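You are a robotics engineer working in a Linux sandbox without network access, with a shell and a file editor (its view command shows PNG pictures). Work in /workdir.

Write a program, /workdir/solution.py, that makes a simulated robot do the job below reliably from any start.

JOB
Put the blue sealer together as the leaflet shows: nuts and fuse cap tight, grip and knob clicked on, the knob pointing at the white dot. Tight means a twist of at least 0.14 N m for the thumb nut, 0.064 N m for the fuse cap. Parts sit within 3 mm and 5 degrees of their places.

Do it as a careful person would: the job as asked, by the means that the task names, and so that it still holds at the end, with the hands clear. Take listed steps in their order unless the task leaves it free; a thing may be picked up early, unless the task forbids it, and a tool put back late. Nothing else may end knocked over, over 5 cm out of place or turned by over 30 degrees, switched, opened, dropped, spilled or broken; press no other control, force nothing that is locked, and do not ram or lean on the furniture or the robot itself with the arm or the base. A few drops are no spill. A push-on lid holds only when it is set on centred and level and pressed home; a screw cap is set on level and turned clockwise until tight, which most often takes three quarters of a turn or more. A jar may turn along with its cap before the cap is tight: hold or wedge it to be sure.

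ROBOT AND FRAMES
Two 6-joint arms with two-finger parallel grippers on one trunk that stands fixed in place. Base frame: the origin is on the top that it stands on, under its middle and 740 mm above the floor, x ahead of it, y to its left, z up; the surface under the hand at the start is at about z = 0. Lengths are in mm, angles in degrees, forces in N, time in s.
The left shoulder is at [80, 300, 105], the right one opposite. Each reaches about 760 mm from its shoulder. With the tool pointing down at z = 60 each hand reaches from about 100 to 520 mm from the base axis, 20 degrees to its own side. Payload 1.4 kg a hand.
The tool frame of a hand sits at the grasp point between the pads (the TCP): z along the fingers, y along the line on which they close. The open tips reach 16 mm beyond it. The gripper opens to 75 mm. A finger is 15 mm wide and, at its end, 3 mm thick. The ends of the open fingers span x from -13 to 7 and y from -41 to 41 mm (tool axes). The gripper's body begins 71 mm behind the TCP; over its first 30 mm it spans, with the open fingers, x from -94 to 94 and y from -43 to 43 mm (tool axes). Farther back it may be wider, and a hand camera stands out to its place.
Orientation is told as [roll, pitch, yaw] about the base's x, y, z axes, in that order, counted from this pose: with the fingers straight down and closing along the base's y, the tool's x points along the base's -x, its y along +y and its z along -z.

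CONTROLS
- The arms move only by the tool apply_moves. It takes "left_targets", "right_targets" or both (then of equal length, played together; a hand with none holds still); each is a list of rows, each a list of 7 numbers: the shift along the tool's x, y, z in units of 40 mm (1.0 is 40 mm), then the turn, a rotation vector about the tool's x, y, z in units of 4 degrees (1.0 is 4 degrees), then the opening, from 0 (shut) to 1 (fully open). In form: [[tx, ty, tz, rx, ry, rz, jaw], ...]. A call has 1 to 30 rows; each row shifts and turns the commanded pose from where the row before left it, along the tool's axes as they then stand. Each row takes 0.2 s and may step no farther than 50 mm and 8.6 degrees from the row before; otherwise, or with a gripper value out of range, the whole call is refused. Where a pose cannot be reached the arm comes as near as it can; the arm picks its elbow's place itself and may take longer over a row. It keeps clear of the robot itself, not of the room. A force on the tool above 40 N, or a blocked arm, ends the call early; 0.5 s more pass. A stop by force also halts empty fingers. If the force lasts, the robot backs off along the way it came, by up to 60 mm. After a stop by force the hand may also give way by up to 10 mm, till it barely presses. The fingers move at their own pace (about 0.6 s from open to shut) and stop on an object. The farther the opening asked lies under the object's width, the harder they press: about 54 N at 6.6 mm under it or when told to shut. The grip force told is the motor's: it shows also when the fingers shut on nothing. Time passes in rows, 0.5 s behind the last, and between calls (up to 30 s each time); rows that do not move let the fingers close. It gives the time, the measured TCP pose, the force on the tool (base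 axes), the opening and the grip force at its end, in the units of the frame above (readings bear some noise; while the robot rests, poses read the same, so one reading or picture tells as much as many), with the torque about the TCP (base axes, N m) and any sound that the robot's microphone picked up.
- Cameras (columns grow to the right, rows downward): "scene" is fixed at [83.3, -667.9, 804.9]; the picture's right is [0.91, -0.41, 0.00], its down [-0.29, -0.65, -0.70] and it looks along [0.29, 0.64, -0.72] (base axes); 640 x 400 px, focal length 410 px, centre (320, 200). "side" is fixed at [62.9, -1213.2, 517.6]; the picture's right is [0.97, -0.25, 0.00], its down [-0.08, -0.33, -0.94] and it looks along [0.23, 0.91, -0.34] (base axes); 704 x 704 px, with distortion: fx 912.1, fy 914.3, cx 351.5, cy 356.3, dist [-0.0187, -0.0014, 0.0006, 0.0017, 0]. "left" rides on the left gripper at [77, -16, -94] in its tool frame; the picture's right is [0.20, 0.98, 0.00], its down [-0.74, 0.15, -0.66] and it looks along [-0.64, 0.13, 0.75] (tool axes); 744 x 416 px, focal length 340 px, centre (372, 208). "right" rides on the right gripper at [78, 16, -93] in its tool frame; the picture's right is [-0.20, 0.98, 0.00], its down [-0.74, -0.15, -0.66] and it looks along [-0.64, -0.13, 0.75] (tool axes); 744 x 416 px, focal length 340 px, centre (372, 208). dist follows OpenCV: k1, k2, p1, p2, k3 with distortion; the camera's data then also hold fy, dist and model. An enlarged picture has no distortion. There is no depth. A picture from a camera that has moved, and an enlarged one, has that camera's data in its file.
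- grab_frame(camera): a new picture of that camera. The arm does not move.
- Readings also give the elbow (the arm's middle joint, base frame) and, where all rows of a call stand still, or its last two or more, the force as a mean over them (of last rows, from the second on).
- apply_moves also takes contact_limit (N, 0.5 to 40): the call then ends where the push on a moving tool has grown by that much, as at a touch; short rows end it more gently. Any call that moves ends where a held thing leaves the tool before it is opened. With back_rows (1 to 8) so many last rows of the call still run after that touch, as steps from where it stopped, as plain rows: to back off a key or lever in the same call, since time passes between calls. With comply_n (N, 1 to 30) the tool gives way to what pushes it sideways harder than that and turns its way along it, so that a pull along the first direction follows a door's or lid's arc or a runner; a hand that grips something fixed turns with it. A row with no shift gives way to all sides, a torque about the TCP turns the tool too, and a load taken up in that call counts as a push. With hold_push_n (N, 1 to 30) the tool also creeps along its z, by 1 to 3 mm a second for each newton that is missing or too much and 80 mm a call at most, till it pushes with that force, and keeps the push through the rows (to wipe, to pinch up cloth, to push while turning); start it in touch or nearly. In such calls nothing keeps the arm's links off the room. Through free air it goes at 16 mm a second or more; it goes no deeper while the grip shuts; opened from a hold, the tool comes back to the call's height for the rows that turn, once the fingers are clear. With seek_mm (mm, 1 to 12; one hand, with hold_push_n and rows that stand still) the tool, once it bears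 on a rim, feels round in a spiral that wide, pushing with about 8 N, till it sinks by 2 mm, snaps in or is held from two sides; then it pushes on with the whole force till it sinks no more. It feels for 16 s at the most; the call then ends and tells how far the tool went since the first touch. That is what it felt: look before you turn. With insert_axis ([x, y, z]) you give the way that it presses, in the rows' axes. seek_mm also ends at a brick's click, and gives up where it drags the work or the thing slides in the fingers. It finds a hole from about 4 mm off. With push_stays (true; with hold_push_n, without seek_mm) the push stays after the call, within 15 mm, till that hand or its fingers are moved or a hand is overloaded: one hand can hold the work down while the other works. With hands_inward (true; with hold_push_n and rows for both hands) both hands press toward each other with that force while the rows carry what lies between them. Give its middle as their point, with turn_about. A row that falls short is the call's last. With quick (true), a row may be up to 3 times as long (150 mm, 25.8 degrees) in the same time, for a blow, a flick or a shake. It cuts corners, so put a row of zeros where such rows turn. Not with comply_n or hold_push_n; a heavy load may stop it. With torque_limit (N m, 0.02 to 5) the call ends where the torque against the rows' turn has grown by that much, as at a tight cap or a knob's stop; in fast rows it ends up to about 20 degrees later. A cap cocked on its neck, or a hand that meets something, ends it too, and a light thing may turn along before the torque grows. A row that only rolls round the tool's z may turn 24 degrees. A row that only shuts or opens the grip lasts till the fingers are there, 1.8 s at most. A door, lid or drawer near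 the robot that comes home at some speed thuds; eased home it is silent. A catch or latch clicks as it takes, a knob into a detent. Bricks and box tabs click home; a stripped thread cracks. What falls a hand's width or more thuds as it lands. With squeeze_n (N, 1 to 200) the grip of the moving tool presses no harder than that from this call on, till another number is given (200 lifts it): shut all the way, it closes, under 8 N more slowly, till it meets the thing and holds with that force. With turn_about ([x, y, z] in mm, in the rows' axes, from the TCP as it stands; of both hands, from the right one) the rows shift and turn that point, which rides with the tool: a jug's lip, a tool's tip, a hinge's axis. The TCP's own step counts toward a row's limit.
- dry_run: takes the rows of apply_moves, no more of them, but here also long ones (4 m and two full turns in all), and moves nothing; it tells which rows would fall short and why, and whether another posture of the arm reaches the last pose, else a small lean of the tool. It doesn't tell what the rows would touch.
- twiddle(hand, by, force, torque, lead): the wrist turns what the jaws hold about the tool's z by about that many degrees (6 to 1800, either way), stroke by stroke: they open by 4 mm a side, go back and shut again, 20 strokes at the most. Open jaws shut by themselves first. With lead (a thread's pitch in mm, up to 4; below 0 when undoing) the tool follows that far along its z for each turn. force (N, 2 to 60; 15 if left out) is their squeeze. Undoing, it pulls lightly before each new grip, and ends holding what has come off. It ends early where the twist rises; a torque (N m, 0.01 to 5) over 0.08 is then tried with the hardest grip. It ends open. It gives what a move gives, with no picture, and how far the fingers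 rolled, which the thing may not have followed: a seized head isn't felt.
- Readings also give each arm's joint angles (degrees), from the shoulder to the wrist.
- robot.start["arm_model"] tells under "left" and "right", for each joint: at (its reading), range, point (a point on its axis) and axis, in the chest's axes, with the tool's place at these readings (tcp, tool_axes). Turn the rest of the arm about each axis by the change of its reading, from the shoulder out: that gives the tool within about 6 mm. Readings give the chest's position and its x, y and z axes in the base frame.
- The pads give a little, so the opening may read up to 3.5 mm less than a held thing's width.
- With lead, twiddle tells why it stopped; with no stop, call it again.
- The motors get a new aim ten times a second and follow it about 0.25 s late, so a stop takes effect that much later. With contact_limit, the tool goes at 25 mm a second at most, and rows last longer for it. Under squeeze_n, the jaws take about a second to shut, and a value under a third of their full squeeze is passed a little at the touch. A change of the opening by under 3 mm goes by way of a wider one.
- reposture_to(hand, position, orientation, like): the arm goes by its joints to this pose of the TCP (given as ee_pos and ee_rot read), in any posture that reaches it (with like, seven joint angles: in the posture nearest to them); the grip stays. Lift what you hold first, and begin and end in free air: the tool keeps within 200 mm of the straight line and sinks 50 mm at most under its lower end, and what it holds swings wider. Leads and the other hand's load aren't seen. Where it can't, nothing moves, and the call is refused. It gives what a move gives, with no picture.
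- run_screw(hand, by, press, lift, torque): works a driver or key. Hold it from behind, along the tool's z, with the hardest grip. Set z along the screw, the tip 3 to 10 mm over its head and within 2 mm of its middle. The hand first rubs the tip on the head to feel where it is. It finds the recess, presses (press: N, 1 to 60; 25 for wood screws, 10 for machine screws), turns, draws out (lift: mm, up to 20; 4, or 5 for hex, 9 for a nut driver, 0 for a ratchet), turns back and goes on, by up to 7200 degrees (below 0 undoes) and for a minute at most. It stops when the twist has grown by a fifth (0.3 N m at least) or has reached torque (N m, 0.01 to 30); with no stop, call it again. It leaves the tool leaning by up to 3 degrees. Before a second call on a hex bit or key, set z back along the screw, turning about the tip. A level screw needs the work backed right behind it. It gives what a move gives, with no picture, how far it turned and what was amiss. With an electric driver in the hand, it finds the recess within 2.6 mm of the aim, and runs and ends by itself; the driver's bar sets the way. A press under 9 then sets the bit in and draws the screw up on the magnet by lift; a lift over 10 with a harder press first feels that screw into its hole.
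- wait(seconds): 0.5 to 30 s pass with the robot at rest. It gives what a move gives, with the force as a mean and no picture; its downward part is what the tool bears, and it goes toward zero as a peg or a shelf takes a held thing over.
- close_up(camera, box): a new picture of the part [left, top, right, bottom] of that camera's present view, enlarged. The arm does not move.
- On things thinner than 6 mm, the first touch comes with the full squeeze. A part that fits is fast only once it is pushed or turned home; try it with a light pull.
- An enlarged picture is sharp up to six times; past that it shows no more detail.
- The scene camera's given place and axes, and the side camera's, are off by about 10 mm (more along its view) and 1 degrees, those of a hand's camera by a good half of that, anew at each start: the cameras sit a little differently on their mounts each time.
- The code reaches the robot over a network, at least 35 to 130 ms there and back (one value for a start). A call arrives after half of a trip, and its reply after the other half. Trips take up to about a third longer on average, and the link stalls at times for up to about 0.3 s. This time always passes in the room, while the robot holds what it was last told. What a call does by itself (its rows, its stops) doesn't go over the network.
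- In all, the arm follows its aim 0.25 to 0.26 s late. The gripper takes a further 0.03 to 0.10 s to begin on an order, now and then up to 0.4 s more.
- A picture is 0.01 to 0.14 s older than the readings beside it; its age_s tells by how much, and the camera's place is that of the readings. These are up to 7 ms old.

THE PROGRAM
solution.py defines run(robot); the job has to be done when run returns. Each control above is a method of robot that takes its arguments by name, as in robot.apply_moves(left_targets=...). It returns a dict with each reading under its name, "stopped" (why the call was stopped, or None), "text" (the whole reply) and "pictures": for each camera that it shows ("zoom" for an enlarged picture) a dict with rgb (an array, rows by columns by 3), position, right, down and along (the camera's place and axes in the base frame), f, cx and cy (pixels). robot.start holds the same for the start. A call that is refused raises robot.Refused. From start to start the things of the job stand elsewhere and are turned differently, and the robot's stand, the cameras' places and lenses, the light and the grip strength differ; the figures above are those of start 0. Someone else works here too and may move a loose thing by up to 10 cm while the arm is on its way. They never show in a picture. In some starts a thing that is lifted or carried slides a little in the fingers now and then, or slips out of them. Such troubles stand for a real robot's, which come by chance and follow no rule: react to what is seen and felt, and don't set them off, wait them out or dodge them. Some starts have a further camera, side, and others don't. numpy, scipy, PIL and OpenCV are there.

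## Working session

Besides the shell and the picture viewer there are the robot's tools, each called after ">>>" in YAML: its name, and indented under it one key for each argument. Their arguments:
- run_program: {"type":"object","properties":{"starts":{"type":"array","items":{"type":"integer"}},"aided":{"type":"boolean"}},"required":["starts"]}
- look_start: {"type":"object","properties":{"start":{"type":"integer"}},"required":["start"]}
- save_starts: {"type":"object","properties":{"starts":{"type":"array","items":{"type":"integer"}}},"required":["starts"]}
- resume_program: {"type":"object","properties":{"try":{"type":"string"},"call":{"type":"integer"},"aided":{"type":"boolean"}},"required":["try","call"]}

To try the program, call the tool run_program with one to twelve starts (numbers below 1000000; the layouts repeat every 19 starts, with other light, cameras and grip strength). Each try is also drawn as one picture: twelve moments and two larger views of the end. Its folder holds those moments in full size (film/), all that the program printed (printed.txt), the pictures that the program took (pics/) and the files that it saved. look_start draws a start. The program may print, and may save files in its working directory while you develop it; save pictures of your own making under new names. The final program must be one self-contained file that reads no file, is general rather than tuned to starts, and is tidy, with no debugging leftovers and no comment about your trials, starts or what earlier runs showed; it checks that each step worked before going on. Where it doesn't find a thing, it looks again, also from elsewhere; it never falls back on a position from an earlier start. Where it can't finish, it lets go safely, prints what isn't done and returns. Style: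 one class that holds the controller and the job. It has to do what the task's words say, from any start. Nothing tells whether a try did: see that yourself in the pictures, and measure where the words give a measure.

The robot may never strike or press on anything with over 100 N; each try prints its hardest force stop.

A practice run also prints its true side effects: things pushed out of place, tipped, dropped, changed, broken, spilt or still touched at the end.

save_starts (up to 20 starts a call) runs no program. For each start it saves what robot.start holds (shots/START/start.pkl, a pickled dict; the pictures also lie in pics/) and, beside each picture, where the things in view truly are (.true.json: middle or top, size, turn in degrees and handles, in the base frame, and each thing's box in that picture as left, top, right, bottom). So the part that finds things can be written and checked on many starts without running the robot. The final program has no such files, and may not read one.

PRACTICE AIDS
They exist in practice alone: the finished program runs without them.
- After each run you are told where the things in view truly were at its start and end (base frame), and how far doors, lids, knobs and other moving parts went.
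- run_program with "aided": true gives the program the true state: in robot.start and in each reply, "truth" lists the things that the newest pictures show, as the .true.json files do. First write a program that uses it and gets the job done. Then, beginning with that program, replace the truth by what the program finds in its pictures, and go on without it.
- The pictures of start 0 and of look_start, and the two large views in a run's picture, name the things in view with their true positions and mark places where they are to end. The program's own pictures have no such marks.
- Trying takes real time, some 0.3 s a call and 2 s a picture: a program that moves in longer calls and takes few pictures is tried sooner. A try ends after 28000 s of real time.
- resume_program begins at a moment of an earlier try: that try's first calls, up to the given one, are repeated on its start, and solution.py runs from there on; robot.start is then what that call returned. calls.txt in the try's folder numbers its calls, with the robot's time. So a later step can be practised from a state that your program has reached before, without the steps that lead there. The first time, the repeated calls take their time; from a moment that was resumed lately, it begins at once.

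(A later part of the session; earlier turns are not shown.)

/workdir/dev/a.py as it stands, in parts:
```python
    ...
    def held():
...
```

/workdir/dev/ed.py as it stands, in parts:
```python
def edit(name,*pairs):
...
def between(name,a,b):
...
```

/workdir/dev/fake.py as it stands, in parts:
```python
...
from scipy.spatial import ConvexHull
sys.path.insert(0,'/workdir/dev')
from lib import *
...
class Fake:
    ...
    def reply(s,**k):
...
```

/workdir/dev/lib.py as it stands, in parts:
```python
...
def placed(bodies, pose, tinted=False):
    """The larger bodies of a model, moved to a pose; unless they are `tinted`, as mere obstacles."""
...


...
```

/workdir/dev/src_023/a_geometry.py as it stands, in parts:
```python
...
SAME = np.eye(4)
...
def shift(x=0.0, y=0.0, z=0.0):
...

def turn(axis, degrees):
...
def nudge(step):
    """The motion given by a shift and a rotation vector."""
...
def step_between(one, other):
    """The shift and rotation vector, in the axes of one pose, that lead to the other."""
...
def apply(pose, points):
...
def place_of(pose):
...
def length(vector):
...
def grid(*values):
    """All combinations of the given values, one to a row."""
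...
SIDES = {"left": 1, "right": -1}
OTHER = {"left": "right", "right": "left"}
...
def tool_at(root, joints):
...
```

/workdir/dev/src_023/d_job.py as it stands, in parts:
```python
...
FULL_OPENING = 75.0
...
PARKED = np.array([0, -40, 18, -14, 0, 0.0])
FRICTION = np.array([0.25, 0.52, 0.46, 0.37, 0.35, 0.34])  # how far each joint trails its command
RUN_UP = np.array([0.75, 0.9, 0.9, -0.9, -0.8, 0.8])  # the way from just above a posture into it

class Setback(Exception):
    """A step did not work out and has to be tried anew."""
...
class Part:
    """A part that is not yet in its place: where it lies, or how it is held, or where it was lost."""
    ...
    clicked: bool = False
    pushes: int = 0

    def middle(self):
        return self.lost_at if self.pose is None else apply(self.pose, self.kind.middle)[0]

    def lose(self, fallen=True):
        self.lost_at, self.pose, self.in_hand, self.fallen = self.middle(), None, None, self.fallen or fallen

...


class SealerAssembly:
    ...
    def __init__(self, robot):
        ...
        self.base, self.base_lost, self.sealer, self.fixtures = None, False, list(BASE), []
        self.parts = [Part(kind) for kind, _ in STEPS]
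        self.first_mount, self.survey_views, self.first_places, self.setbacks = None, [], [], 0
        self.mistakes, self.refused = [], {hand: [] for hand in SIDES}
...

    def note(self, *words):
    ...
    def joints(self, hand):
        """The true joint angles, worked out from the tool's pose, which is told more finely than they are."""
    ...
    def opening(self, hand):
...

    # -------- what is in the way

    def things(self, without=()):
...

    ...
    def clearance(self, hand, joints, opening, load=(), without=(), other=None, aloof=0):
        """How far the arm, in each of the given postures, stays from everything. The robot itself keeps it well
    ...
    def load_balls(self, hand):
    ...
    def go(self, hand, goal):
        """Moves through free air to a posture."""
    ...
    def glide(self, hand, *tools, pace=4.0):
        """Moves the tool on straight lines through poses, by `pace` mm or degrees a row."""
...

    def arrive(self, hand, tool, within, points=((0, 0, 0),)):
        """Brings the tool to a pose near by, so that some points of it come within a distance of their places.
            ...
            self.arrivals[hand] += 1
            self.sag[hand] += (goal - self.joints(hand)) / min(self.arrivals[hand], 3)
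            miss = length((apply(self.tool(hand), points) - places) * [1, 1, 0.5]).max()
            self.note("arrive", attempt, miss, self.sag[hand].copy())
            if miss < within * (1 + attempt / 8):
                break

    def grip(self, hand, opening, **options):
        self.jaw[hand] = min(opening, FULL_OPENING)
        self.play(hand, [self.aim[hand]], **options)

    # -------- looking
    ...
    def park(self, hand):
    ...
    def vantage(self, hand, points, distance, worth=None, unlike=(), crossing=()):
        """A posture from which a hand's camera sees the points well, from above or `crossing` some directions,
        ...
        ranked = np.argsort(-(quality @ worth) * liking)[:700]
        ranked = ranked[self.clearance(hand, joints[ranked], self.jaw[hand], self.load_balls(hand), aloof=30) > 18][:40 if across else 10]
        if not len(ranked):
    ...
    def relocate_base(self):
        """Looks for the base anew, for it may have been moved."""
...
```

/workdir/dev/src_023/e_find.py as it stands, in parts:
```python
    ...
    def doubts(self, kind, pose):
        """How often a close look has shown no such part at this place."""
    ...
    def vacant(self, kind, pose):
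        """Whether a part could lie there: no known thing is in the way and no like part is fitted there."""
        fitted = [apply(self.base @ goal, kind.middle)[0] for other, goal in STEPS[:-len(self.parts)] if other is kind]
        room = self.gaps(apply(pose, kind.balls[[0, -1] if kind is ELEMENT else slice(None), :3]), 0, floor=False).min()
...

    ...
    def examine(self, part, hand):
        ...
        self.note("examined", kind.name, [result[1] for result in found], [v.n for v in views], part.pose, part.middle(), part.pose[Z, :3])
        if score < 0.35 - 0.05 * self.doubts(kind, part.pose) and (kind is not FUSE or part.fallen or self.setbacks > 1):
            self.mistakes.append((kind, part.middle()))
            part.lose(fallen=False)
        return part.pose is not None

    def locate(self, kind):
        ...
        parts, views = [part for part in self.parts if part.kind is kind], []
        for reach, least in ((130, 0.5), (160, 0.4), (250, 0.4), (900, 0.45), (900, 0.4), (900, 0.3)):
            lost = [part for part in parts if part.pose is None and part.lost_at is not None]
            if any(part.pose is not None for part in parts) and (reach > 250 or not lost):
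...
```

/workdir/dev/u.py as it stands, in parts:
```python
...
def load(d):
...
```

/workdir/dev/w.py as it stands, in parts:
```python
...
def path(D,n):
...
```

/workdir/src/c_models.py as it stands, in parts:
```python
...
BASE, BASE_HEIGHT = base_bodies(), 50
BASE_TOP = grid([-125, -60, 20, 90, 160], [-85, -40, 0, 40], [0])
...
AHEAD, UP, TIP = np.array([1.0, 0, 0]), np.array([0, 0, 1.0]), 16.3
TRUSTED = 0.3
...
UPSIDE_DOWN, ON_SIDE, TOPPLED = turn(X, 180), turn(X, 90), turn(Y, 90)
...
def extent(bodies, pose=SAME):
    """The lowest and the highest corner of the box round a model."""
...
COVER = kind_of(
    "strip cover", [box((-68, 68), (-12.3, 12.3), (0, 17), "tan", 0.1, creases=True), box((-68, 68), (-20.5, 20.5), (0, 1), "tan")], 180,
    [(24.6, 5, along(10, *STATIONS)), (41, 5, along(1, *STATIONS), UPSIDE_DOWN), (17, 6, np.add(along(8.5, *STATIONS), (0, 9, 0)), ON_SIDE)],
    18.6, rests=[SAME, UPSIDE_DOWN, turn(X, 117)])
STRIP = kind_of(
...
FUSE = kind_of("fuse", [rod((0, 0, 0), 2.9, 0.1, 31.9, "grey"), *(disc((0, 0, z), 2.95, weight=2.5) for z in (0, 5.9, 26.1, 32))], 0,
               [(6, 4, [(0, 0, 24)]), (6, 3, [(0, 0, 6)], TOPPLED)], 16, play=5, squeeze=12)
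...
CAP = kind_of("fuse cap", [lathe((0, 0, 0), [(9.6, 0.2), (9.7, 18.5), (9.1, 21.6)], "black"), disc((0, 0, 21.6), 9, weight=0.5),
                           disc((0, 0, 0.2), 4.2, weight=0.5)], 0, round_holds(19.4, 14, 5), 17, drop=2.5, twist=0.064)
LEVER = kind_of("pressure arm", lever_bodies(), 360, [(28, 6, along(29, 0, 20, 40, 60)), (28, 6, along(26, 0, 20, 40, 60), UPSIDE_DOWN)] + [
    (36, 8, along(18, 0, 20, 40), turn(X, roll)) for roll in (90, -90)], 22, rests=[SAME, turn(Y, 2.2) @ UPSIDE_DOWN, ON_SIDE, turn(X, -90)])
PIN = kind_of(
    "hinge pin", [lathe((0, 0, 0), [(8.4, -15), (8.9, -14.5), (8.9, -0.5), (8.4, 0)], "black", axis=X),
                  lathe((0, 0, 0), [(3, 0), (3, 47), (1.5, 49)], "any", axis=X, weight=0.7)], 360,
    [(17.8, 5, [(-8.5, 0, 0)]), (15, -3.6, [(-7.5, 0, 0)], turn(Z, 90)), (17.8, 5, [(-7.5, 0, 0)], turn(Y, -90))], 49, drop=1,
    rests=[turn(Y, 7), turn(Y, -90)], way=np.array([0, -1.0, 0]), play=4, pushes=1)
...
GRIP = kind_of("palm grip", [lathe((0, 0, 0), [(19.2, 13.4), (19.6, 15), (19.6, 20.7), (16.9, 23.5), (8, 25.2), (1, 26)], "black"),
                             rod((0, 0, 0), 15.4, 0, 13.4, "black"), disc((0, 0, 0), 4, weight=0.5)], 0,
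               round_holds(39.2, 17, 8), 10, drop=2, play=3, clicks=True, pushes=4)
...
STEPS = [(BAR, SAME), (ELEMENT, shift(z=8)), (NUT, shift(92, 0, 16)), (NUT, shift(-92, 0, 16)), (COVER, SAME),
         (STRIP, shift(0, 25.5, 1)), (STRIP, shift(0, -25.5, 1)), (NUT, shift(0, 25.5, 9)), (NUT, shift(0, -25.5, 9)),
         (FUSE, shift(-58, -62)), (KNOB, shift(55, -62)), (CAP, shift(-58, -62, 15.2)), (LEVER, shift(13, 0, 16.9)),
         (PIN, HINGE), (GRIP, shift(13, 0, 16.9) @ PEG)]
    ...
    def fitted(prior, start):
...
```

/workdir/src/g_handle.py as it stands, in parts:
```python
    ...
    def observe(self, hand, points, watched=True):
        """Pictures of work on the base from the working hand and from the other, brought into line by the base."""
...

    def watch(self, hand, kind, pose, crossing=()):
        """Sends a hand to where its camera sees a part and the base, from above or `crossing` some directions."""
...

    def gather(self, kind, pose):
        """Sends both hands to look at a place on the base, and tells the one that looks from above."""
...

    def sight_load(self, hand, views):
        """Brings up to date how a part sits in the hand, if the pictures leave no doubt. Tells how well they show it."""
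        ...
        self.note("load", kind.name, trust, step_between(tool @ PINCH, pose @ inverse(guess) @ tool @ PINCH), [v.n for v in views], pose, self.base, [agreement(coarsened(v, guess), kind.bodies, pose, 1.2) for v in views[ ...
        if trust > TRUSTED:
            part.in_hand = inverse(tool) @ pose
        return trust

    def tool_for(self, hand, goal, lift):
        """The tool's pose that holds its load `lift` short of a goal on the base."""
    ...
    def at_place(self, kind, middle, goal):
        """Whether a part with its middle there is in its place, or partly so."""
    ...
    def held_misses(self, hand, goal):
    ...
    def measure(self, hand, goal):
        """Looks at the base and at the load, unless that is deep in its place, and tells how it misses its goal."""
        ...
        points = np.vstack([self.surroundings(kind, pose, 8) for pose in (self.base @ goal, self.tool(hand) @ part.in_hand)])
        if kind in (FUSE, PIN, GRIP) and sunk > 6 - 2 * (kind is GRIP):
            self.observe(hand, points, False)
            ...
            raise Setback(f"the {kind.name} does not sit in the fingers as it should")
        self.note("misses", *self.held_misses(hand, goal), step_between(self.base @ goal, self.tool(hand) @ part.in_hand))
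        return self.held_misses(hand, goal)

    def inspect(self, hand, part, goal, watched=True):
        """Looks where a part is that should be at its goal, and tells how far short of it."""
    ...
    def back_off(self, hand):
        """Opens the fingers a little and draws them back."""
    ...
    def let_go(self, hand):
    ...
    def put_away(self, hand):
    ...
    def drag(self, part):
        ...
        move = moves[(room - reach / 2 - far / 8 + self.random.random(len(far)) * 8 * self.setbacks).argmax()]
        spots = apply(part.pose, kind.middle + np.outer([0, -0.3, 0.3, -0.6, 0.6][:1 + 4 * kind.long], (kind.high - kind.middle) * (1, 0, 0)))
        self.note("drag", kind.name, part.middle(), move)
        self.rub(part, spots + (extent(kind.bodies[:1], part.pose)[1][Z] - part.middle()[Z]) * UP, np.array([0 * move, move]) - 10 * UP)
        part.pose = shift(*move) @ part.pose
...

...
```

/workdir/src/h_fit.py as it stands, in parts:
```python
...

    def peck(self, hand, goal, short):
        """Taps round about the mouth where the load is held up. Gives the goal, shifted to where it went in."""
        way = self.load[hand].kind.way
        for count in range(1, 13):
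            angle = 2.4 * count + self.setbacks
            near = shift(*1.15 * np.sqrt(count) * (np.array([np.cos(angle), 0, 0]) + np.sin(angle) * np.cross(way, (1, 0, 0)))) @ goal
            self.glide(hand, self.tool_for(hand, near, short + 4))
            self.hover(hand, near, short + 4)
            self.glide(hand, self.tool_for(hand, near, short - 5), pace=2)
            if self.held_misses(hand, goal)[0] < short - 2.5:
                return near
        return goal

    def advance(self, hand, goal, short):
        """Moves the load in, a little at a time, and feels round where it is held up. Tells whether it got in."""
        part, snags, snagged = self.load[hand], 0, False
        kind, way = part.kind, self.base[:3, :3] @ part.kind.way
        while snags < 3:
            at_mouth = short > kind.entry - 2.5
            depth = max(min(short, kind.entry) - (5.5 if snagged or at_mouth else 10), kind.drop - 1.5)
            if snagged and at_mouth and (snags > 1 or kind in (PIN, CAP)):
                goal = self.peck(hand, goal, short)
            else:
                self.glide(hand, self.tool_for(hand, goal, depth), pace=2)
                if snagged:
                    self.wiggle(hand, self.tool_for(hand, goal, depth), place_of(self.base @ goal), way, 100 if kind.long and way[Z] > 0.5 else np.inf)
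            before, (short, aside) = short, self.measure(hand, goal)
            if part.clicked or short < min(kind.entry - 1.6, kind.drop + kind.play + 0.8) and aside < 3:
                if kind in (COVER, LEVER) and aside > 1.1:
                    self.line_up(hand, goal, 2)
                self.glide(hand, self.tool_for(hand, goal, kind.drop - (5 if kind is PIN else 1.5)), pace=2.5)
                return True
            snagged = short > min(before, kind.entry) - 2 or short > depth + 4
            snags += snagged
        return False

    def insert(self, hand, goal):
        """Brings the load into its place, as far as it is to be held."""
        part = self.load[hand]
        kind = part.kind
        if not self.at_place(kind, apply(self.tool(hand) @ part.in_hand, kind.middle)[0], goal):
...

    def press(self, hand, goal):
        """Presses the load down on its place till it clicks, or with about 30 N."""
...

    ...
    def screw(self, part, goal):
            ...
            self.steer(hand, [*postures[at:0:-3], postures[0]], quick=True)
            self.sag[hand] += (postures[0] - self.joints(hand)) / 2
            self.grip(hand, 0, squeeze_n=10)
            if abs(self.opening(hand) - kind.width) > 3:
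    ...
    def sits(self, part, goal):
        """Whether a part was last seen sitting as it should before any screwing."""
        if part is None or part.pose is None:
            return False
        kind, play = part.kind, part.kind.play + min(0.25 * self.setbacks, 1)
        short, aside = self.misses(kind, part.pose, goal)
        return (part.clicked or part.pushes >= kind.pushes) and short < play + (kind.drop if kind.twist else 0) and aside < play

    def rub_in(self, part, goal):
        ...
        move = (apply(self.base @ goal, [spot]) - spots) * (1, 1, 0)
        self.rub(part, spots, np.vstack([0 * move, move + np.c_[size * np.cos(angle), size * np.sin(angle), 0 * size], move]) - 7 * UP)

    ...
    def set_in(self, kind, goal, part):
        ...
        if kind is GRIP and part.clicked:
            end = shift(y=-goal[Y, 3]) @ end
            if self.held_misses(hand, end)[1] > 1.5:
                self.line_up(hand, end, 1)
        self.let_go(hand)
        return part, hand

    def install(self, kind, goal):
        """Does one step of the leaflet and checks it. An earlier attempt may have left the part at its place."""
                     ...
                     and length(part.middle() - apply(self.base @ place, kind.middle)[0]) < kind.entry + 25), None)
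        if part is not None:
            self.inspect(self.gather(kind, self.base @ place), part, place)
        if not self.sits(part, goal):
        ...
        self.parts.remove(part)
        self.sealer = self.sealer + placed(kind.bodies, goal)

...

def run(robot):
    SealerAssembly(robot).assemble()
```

```bash
cd /workdir/dev; export OMP_NUM_THREADS=1; cat > /tmp/e4.py <<'E'
import sys; sys.path.insert(0,'/workdir/dev')
from ed import *
edit('d_job.py',
('''RUN_UP =''','''MOST_SAG = np.array([2.5, 4, 6, 2.5, 2, 2])
RUN_UP ='''),
('''    pushes: int = 0

''','''    pushes: int = 0
    insertions: int = 0
    false_finds: int = 0
    suspect: bool = False

'''),
('''        self.parts = [Part(kind) for kind, _ in STEPS]
''','''        self.parts, self.done = [Part(kind) for kind, _ in STEPS], []
'''),
('''            self.sag[hand] += (goal - self.joints(hand)) / min(self.arrivals[hand], 3)
            miss = length((apply(self.tool(hand), points) - places) * [1, 1, 0.5]).max()
            self.note("arrive", attempt, miss, self.sag[hand].copy())
            if miss < within * (1 + attempt / 8):
                break
''','''            free = self.learn_sag(hand, goal, 1 / min(self.arrivals[hand], 3))
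            miss = length((apply(self.tool(hand), points) - places) * [1, 1, 0.5]).max()
            self.note("arrive", attempt, miss, self.sag[hand].copy())
            if miss < within * (1 + attempt / 8) or not free:
                break
'''),
('''    def arrive(self, hand''','''    def learn_sag(self, hand, posture, share):
        """Puts a share of what the arm falls short of a posture down to sag, unless it is held up. Tells whether it is free."""
        free = length(self.reply[hand + "_wrist_force"]) < 5.5
        self.sag[hand] = (self.sag[hand] + free * share * (posture - self.joints(hand))).clip(-MOST_SAG, MOST_SAG)
        return free

    def arrive(self, hand'''),
('''        self.jaw[hand] = min(opening, FULL_OPENING)
        self.play(hand, [self.aim[hand]], **options)
''','''        """Opens or shuts the fingers. Where they can't open that far, they are not left to wedge themselves."""
        self.jaw[hand] = min(opening, FULL_OPENING)
        self.play(hand, [self.aim[hand]], **options)
        if self.opening(hand) < self.jaw[hand] - 5:
            self.jaw[hand] = self.opening(hand) - 3
            self.play(hand, [self.aim[hand]])
'''),
('[:40 if across else 10]','[:80 if across else 10]'))

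edit('g_handle.py',
(between('g_handle.py','    def watch(self','    def gather('),'''    def watch(self, hand, kind, pose, crossing=(), unlike=()):
        """Sends a hand to where its camera sees a part and the base, from above or `crossing` some directions."""
        part = apply(pose, grid(np.linspace(kind.low[X], kind.high[X], 5), [0], np.linspace(kind.low[Z] + 2, kind.high[Z], 3)))
        points, worth = np.vstack([part, apply(self.base, BASE_TOP)]), np.repeat([0.7, 0.25], [len(part), len(BASE_TOP)])
        self.jaw[hand] = FULL_OPENING
        self.go(hand, self.vantage(hand, points, (200, 400) if len(crossing) else (170, 260), worth, unlike, crossing)[0])

    def watch_load(self, hand, unlike=()):
        """Sends the other hand to where it sees a hand's load from aside."""
        part, tool = self.load[hand], self.tool(hand)
        self.watch(OTHER[hand], part.kind, tool @ part.in_hand, tool[:3, (X, Z)].T, unlike)

'''),
('''        if trust > TRUSTED:
''','''        if not kind.long:
            trust -= np.interp(length(apply(pose, kind.middle) - apply(guess, kind.middle))[0], [3, 10], [0, 0.15])
        if trust > TRUSTED:
'''),
(between('g_handle.py','        if kind in (FUSE, PIN, GRIP) and sunk','        self.note("misses"'),'''        if kind in (FUSE, CAP, PIN, GRIP) and sunk > 6 - 2 * (kind is GRIP):
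            self.observe(hand, points, False)
        else:
            tried = []
            while self.sight_load(hand, self.observe(hand, points)) < TRUSTED - 0.04 * self.setbacks and sunk < 1:
                tried.append(self.joints(OTHER[hand]))
                if len(tried) > 2:
                    part.fallen = True
                    raise Setback(f"the {kind.name} does not sit in the fingers as it should")
                self.watch_load(hand, tried)
'''),
('''        spots = apply(part.pose, kind.middle + np.outer([0, -0.3, 0.3, -0.6, 0.6][:1 + 4 * kind.long], (kind.high - kind.middle) * (1, 0, 0)))
''','''        body = kind.bodies[0]
        spots = apply(part.pose, body.middle + np.outer([0, -0.3, 0.3, -0.6, 0.6][:1 + 4 * kind.long], body.half * AHEAD))
        spots[:, Z] = extent(kind.bodies if kind is PIN else [body], part.pose)[1][Z]
'''),
('''spots + (extent(kind.bodies[:1], part.pose)[1][Z] - part.middle()[Z]) * UP, np''','''spots, np'''))

edit('e_find.py',
('''for other, goal in STEPS[:-len(self.parts)] if other is kind]''','''for other, goal in self.fitted() if other is kind]'''),
('''        if score < 0.35 - 0.05 * self.doubts(kind, part.pose) and (kind is not FUSE or part.fallen or self.setbacks > 1):
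            self.mistakes.append((kind, part.middle()))
            part.lose(fallen=False)
        return part.pose is not None
''','''        least = np.interp(self.doubts(kind, part.pose), [0, 3], [0.42, 0.36] if part.fallen else [0.35, 0.2])
        if score > least or kind is FUSE and not part.fallen and self.setbacks < 2:
            part.false_finds = 0
            return True
        self.mistakes.append((kind, part.middle()))
        part.false_finds += 1
        part.lose(fallen=part.false_finds > 1)
        return False
'''),
('''        for reach, least in ((130, 0.5), (160, 0.4), (250, 0.4), (900, 0.45), (900, 0.4), (900, 0.3)):
''','''        stages = ((130, 0.5), (160, 0.4), (250, 0.4), (900, 0.45), (900, 0.4), (900, 0.3))
        for reach, least in stages[max(part.false_finds for part in parts) % 4:]:
'''))

edit('d_job.py',('''    # -------- what is in the way
''','''    def fitted(self):
        return [STEPS[number] for number in self.done]

    def set_done(self, numbers):
        """Takes note of which steps are done, and of the sealer's shape after them."""
        self.done = numbers
        self.sealer = BASE + [body for kind, goal in self.fitted() for body in placed(kind.bodies, goal)]

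    # -------- what is in the way
'''))

edit('h_fit.py',
(between('h_fit.py','    def peck(self','    def press(self'),'''    def peck(self, hand, goal, short):
        """Taps round about the mouth where the load is held up. Gives the step from the goal to where it went in."""
        way = self.load[hand].kind.way
        for count in range(1, 13):
            angle = 2.4 * count + self.setbacks
            near = shift(*1.15 * np.sqrt(count) * (np.cos(angle) * AHEAD + np.sin(angle) * np.cross(way, AHEAD))) @ goal
            self.glide(hand, self.tool_for(hand, near, short + 4))
            self.hover(hand, near, short + 4)
            self.glide(hand, self.tool_for(hand, near, short - 5), pace=2)
            if self.held_misses(hand, goal)[0] < short - 2.5:
                return step_between(goal, near)
        return np.zeros(6)

    def corrected(self, hand, goal, bias):
        """A step from the goal to aim at, changed so as to make up for how far aside of it the load is."""
        part = self.load[hand]
        way, off = part.kind.way @ goal[:3, :3], step_between(self.base @ goal, self.tool(hand) @ part.in_hand)
        aside = np.r_[off[:3] - way * (off[:3] @ way), 0, 0, off[5] * way[Z] * (part.kind.period > 0)]
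        return (bias - 0.6 * aside).clip(-MOST_BIAS, MOST_BIAS)

    def centre(self, hand, goal, lift, bias=np.zeros(6)):
        """Slides a load that is in its place to the middle of its play, and tells how it then misses its goal."""
        for attempt in range(6):
            self.glide(hand, self.tool_for(hand, goal @ nudge(bias), lift), pace=1.5)
            short, aside = self.measure(hand, goal)
            if aside < 1.1 + 0.15 * attempt:
                break
            bias = self.corrected(hand, goal, bias)
        return short, aside

    def advance(self, hand, goal, short):
        """Moves the load in, a little at a time, and feels round where it is held up. Tells whether it got in."""
        part, snags, snagged, bias = self.load[hand], 0, False, np.zeros(6)
        kind, way = part.kind, self.base[:3, :3] @ part.kind.way
        while snags < 3:
            at_mouth = short > kind.entry - 2.5
            depth = max(min(short, kind.entry) - (5.5 if snagged or at_mouth else 10), kind.drop - 1.5)
            if snagged and at_mouth and (snags > 1 or kind in (PIN, CAP)):
                bias = self.peck(hand, goal, short)
            else:
                tool = self.tool_for(hand, goal @ nudge(bias), depth)
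                self.glide(hand, tool, pace=2)
                if snagged:
                    self.wiggle(hand, tool, place_of(self.base @ goal), way, 100 if kind.long and way[Z] > 0.5 else np.inf)
            before, (short, aside) = short, self.measure(hand, goal)
            bias = self.corrected(hand, goal, bias)
            if part.clicked or short < min(kind.entry - 1.6, kind.drop + kind.play + 0.8):
                if kind in (COVER, LEVER):
                    return max(self.centre(hand, goal, -0.5, bias)) < 3
                if part.clicked or aside < 3.3:
                    self.glide(hand, self.tool_for(hand, goal @ nudge(bias / 2), kind.drop - (5 if kind is PIN else 1.5)), pace=2.5)
                    return True
            snagged = short > min(before, kind.entry) - 2 or short > depth + 4
            snags += snagged
        return False

    def insert(self, hand, goal):
        """Brings the load into its place, as far as it is to be held."""
        part = self.load[hand]
        kind = part.kind
        part.insertions += 1
        if not self.at_place(kind, apply(self.tool(hand) @ part.in_hand, kind.middle)[0], goal):
            self.go(hand, self.posture(hand, shift(z=16) @ self.tool_for(hand, goal, kind.entry + 5)))
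        self.watch_load(hand)
        short, aside = self.measure(hand, goal)
        for _ in range(1 if kind is CAP else 2):
            tool = self.tool_for(hand, goal, kind.drop)
            posture = self.posture(hand, tool)
            if (self.clearance(hand, posture, self.opening(hand), (), [part], PARKED)[0] < -4 - self.setbacks
                    or length(step_between(tool, tool_at(self.roots[hand], posture))[3:]) > 8):
                raise Setback(f"the {kind.name} has shifted too far in the fingers")
            if short > kind.entry - 1.6 or aside > (9 if kind in (COVER, LEVER) else 3.3):
                if short < kind.entry + 2:
                    self.glide(hand, shift(*(kind.entry + 4 - short) * self.base[:3, :3] @ kind.way) @ self.tool(hand))
                short = self.line_up(hand, goal, kind.entry + 4)
            if self.advance(hand, goal, short):
                return
            short, aside = self.held_misses(hand, goal)[0], np.inf
        raise Setback(f"the {kind.name} does not go in")

'''),
('''            self.sag[hand] += (postures[0] - self.joints(hand)) / 2
''','''            self.learn_sag(hand, postures[0], 0.5)
'''),
('''        if part is None or part.pose is None:
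            return False
        kind, play = part.kind, part.kind.play + min(0.25 * self.setbacks, 1)
''','''        if part is None or part.pose is None or part.suspect:
            return False
        kind, play = part.kind, part.kind.play + min(0.2 * self.setbacks, 0.6)
'''),
('''            end = shift(y=-goal[Y, 3]) @ end
            if self.held_misses(hand, end)[1] > 1.5:
                self.line_up(hand, end, 1)
        self.let_go(hand)
''','''            self.centre(hand, shift(y=-goal[Y, 3]) @ end, 1)
        self.let_go(hand)
        part.suspect = False
'''),
(between('h_fit.py','    def install(self','        if part is not None:\n            self.inspect(self.gather'),'''    def part_near(self, kind, goal):
        """The part that an earlier attempt has left at or near its place, if any."""
        return next((part for part in self.parts if part.kind is kind and part.middle() is not None
                     and length(part.middle() - apply(self.base @ goal, kind.middle)[0]) < kind.entry + 25), None)

    def install(self, kind, goal):
        """Fits a part and checks it."""
        place = self.find_peg(goal) if kind is GRIP else goal
        part = self.part_near(kind, place)
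'''),
(between('h_fit.py','        self.sealer = self.sealer + placed','def run(robot)'),'''
    def reopen(self, kind, suspect):
        """Counts an earlier step as not done, so that its part is looked at again or, if `suspect`, set in anew."""
        for number in self.done:
            if STEPS[number][0] is kind:
                self.parts.insert(0, Part(kind, self.base @ STEPS[number][1], suspect=suspect))
                self.set_done([other for other in self.done if other != number])

    def carry_out(self, last):
        """Does the leaflet's steps up to one. A cap that has been taken off again may have drawn out the fuse,
        and a pin that does not go in may mean that the pressure arm's hole is out of line."""
        kind, goal = STEPS[last]
        part = self.parts[0]
        if part.kind is kind and kind in (CAP, PIN) and part.insertions > (kind is PIN) and self.part_near(kind, goal) is None:
            part.insertions = 0
            self.reopen(FUSE if kind is CAP else LEVER, kind is PIN)
        for number in range(last + 1):
            if number not in self.done:
                self.install(*STEPS[number])
                self.set_done(self.done + [number])

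    def draw_clear(self, hand):
        """Draws a hand back from whatever it is at."""
        part = self.load[hand]
        if part is not None and part.clicked:
            self.let_go(hand)
        elif part is not None:
            middle = apply(self.tool(hand) @ part.in_hand, part.kind.middle)[0]
            if any(kind is part.kind and self.at_place(kind, middle, goal) for kind, goal in STEPS):
                self.glide(hand, shift(*self.base[:3, :3] @ part.kind.way * (part.kind.entry + 6)) @ self.tool(hand))
        if self.clearance(hand, self.joints(hand), self.opening(hand), self.load_balls(hand))[0] < 8:
            if self.load[hand] is None:
                self.back_off(hand)
            self.glide(hand, shift(z=20) @ self.tool(hand))

    def recover(self):
        """Brings both hands into free air, and empty, after a setback."""
        for hand in sorted(SIDES, key=lambda hand: self.load[hand] is not None):
            with suppress(Setback):
                self.draw_clear(hand)
            if self.load[hand] is not None:
                self.put_away(hand)
        if self.base_lost:
            self.relocate_base()

    def persist(self, action, tries):
        """Tries an action again and again till it works, and tells whether it did."""
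        for self.setbacks in range(tries):
            try:
                if self.setbacks:
                    self.recover()
                action()
                return True
            except (Setback, ValueError) as setback:
                print(f"Setback: {setback}")
                self.note("setback", repr(setback))
        return False

    def clear_away(self):
        self.recover()
        for hand in SIDES:
            self.jaw[hand] = FULL_OPENING
            self.park(hand)

    def assemble(self):
        """Does the whole job, or as much of it as can be done in the leaflet's order."""
        if self.persist(self.calibrate, 3) and self.persist(self.survey, 3):
            for number in range(len(STEPS)):
                if not self.persist(partial(self.carry_out, number), 14):
                    break
        self.persist(self.clear_away, 4)
        left = ", ".join(kind.name for number, (kind, _) in enumerate(STEPS) if number not in self.done)
        print(f"Not done: {left}." if left else "The sealer is put together.")


'''))
edit('d_job.py',('RUN_UP =','MOST_BIAS = np.array([4, 4, 4, 1.5, 1.5, 1.5])\nRUN_UP ='))
edit('c_models.py',("18.6, rests=[SAME, UPSIDE_DOWN, turn(X, 117)])","18.6, rests=[SAME, UPSIDE_DOWN, turn(X, 117)], play=1.8)"))
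E
python /tmp/e4.py; head -20 ../src/a_geometry.py; cat x9.py x10.py fake.py
```

```text
"""Puts the blue sealer together with two arms.

Every thing is modelled as a few convex bodies whose edges are fitted to the hand cameras' pictures.
The fingers calibrate the cameras' mounts and the sealer's base calibrates the arms. Each part is then
found, picked, measured in the hand, set in its place and checked, in the order of the leaflet.
Lengths are in mm and angles in degrees; a pose is a 4 x 4 matrix.
"""
from contextlib import suppress
from dataclasses import dataclass
from types import SimpleNamespace

import cv2
import numpy as np
from scipy import fft
from scipy.linalg import block_diag
from scipy.optimize import least_squares
from scipy.spatial import ConvexHull
from scipy.spatial.distance import cdist
from scipy.spatial.transform import Rotation

import os
def experiment(s):
    cached(s)
    for i in eval(os.environ.get('STEPS','range(15)')):
        kind,goal=STEPS[i];t=time.time()
        ok=s.persist(lambda: s.install(kind,goal),goal,3)
        print(kind.name,ok,round(s.reply['time']),round(time.time()-t),flush=True)
    s.clear_away(goal)
DROPS = {8: {0: 't', 1: 't', 2: 'b', 4: 'b'}, 12: {2: 't', 3: 't', 4: 't', 5: 't', 6: 'b'}, 13: {9: 't', 10: 't', 11: 't', 12: 't'},
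         15: {9: 'b', 10: 'b', 11: 'b', 12: 'b'}, 17: {0: 'b', 1: 'b', 2: 't', 13: 't'}, 10: {2: 't', 10: 't', 11: 't', 13: 'b', 14: 't'}}
def experiment(s):
    cached(s)
    if s.number in DROPS:
        plan = dict(DROPS[s.number]); dropping(s, plan); screw = s.screw
        s.screw = lambda part, goal: (_ for _ in ()).throw(StopIteration)
        install = s.install
        def f(kind, goal):
            try: install(kind, goal)
            except StopIteration:
                part = min((p for p in s.parts if p.kind is kind and p.pose is not None), key=lambda p: length(p.middle() - place_of(s.base @ goal)))
                s.parts.remove(part); s.sealer = s.sealer + placed(kind.bodies, shift(z=kind.drop) @ goal)
        s.install = f
        which = set(plan) | ({4, 12} if 13 in plan or 12 in plan else set())
        steps(s, sorted(which), 3, 230)
    else:
        steps(s, [4, 9, 10, 11, 12, 13, 14] if s.number >= 0 else [4, 5, 6, 7, 12, 13, 14], 3)
"""kinematic stand-in for smoke tests: python fake.py START  (runs /workdir/solution.py)"""
import sys,pickle,runpy,os,numpy as np,cv2
from scipy.spatial import ConvexHull
sys.path.insert(0,'/workdir/dev')
from lib import *
from p1 import ideal
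from u import start,read_joints
COL={'tan':(190,150,100),'grey':(150,150,150),'blue':(30,80,160),'unblue':(90,90,90),'brass':(170,120,30),'red':(170,50,30),'black':(18,18,18),'white':(235,235,230),'any':(190,190,195),None:(30,30,30)}
def faces(b):
    if not hasattr(b,'F'):
        c=b.middle+(b.corners-b.middle)*(b.half/np.maximum(b.half-b.soft,1e-3));H=ConvexHull(c);b.F=(c,H.equations)
    return b.F
DROPS=os.environ.get('DROPS','').split(',')
class Fake:
    class Refused(Exception): pass
    def __init__(s,i):
        s.w=ideal(i);s.start=dict(start(i));s.q={h:read_joints(s.start,h) for h in SIDES};s.aim={h:read_tool(s.start,h) for h in SIDES}
        s.jaw=dict.fromkeys(SIDES,75.);s.held=dict.fromkeys(SIDES);s.t=0;s.rng=np.random.default_rng(i);s.mount=dict(s.w.mount)
    def tool(s,h): return tool_at(ROOTS[h],s.q[h])
    def reply(s,**k):
        r=dict(time=s.t,stopped=None,text='',pictures={})
        for h in SIDES:
            T=s.tool(h);r[h+'_ee_pos']=place_of(T).tolist();r[h+'_ee_rot']=Rotation.from_matrix((T@DOWN)[:3,:3]).as_euler('xyz',degrees=True).tolist()
            r[h+'_joint angles']=[0]*7;r[h+'_grip_width']=s.jaw[h];r[h+'_grasp_force']=0;r[h+'_wrist_force']=[0,0,0];r[h+'_torque']=[0,0,0]
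        return {**r,**k}
    def settle(s,p,tumble=False):
        for k,g in STEPS:
            if k is p.kind and not tumble:
                G=s.w.base@g@k.turns;d=step_between(G,p.pose);j=np.argmin(length(d[:,3:]))
                if length(np.cross(place_of(inverse(s.w.base)@p.pose)-place_of(g),k.way))<4 and length(d[j,:3])<30:
                    p.pose=G[j]
                    if k is FUSE and 0 or k.twist and not getattr(p,'screwed',0): p.pose=s.w.base@shift(z=k.drop)@inverse(s.w.base)@p.pose
                    return
        R=p.kind.rests;r=R[s.rng.integers(len(R))] if tumble else max(R,key=lambda r:r[2,:3]@p.pose[2,:3])
        M=p.pose@inverse(r);p.pose=shift(*p.pose[:2,3])@turn(Z,yaw_of(M))@r
        if tumble: p.pose=shift(*s.rng.normal(size=2)*20)@p.pose;print('FAKE drop',p.kind.name,r[2,:3].round(1),place_of(p.pose).round())
    def apply_moves(s,left_targets=None,right_targets=None,**k):
        for h,rows in (('left',left_targets),('right',right_targets)):
            for r in rows or []:
                st=np.array(r[:6])*[40,40,40,4,4,4]
                if len(rows)>30 or length(st[:3])>50*(1+2*('quick' in k)) or length(st[3:])>8.6*(1+2*('quick' in k)) or not 0<=r[6]<=1: raise s.Refused('row')
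                s.aim[h]=s.aim[h]@nudge(st);low=apply(s.aim[h],grid((-4.7,3.8),(-s.jaw[h]/2-1,s.jaw[h]/2+1),[TIP]))[:,2].min()
                c=joints_for(ROOTS[h],shift(z=max(0,-low))@s.aim[h]);s.t+=.2
                if np.isfinite(c).all(): s.q[h]=np.clip(s.q[h],c-FRICTION,c+FRICTION) if low>0 else c
                T=s.tool(h);j=r[6]*75
                if s.held[h]: s.held[h][0].pose=T@s.held[h][1]
                if s.held[h] and j>s.held[h][2]:
                    if not (s.held[OTHER[h]] and s.held[OTHER[h]][0] is s.held[h][0]): s.settle(s.held[h][0])
                    s.held[h]=None
                if s.held[h] and T[2,3]>70 and s.held[h][0].kind.name in DROPS and s.w.gaps(place_of(T)[None]*[1,1,0],0,s.w.parts,False)[0]>50:
                    DROPS.remove(s.held[h][0].kind.name);s.settle(s.held[h][0],True);s.held[h]=None
                if not s.held[h]:
                    s.jaw[h]=j
                    for p in s.w.parts:
                        L=inverse(p.pose)@T;l=apply(L,[[0,0,14]])[0];G=p.kind.turns[:,None]@p.kind.squared
                        if not ((l>p.kind.low-4).all() and (l<p.kind.high+4).all()) or j>5: continue
                        d=np.linalg.norm((G-L)[...,:3,:]*[20,20,20,1],axis=(2,3));a,b=np.unravel_index(d.argmin(),d.shape);w=p.kind.widths[b]
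                        if w<=s.prev(h):
                            I=between_pads(inverse(T)@p.pose,G[a,b]);s.held[h]=(p,I,w);s.jaw[h]=w-1;p.pose=T@I
                setattr(s,'p'+h,s.jaw[h])
        s.t+=.5;r=s.reply();h='left' if left_targets else 'right'
        if 'torque_limit' in k:
            s.nt=getattr(s,'nt',0)+1
            if s.held[h]: s.held[h][0].screwed=1
            if s.nt%2==0: r['stopped']='the torque grew';s.aim[h]=s.tool(h)
        if s.held[h]:
            p=s.held[h][0];r[h+'_torque']=[0,0,.4]
            if any(kk is p.kind and length(place_of(s.w.base@g)-place_of(p.pose))<2 for kk,g in STEPS): r['heard']='snap'
        return r
    def prev(s,h): return getattr(s,'p'+h,75)
    def reposture_to(s,hand,position,orientation,like):
        s.aim[hand]=read_tool({hand+'_ee_pos':position,hand+'_ee_rot':orientation},hand);return s.reply()
    def wait(s,seconds): return s.reply()
    def grab_frame(s,camera): return s.reply(pictures={camera:s.render(camera,(0,0,744,416))})
    def close_up(s,camera,box): return s.reply(pictures={'zoom':s.render(camera,box)})
    def render(s,h,box):
        p=s.start['pictures'][h];z=744/(box[2]-box[0]);f=p['f']*z;cx,cy=(p['cx']-box[0])*z,(p['cy']-box[1])*z
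        cam=s.tool(h)@s.mount[h];im=np.full((416,744,3),110,np.float32);zb=np.full((416,744),1e9,np.float32)
        things=[(BASE,s.w.base),(hand_bodies(s.jaw[h]),s.tool(h))]+[(b[:1] if b is LEAFLET else b,q) for b,q in s.w.fixtures]+[(q.kind.bodies,q.pose) for q in s.w.parts]+[(WALL,shift(0,s.w.limits[1,1]))]
        for bodies,pose in things:
            L=inverse(cam)@pose;B=inverse(L)
            for b in bodies:
                c,eq=faces(b);P=apply(L,c)
                if P[:,2].max()<5: continue
                uv=P[:,:2]/P[:,2:].clip(1)*f+[cx-.5,cy-.5];lo=np.floor(uv.min(0)).clip(0,[744,416]).astype(int);hi=np.ceil(uv.max(0)+1).clip(0,[744,416]).astype(int)
                if (hi<=lo).any(): continue
                v,u=np.mgrid[lo[1]:hi[1],lo[0]:hi[0]];R=np.float32(np.stack([(u-cx+.5)/f,(v-cy+.5)/f,u*0+1],-1)@B[:3,:3].T);E=np.unique(eq.round(5),axis=0)
                ent=np.zeros(u.shape,np.float32);lea=ent+1e8;sh=ent+1
                for e in E:
                    sl=R@np.float32(e[:3]);cut=np.float32(-(e[:3]@B[:3,3]+e[3]))/np.where(abs(sl)<1e-9,np.float32(1e-9),sl);m=(sl<0)&(cut>ent)
                    ent=np.where(m,cut,ent);sh=np.where(m,np.float32(.7+.3*(pose[:3,:3]@e[:3])@[.3,.2,.93]),sh);lea=np.where(sl>0,np.minimum(lea,cut),lea)
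                Z_=zb[lo[1]:hi[1],lo[0]:hi[0]];m=(ent<lea)&(ent<Z_+.1)&(ent>0);Z_[m]=ent[m]
                col=COL[b.tint if b.half.min()>.1 or b.tint!='any' else bodies[0].tint] if not(b.tint=='any' and b.half.min()<.1 and b.half.max()<5) else (40,40,40)
                im[lo[1]:hi[1],lo[0]:hi[0]][m]=sh[m][:,None]*col
        return dict(rgb=cv2.GaussianBlur(im,(0,0),.7).astype(np.uint8),f=f,cx=cx,cy=cy,position=cam[:3,3],right=cam[:3,0],down=cam[:3,1],along=cam[:3,2])
WALL=[box((0,900),(0,5),(0,300),'black')]
if __name__=='__main__':
    F=Fake(int(sys.argv[1]));os.makedirs('/tmp/fake'+sys.argv[1],exist_ok=True);os.chdir('/tmp/fake'+sys.argv[1]);M=runpy.run_path('/workdir/solution.py');G=M['run'].__globals__
    def cached(s):
        for hand in SIDES: s.park(hand) if s.play(hand,[shift(z=25)@s.aim[hand]]) is None else 0
        s.number=int(sys.argv[1]);s.base,s.limits=F.w.base,F.w.limits;s.fixtures=[(G['LEAFLET'] if b is LEAFLET else G['BOARD'],p) for b,p in F.w.fixtures];s.first_mount=dict(s.mount)
        for p,q in zip(s.parts,F.w.parts): p.pose=q.pose
        s.first_places=[(p.kind,p.middle()) for p in s.parts];s.sweep(s.survey_views,s.work_area(),2)
    if len(sys.argv)<3: G['cached']=cached
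    M['run'](F)
```

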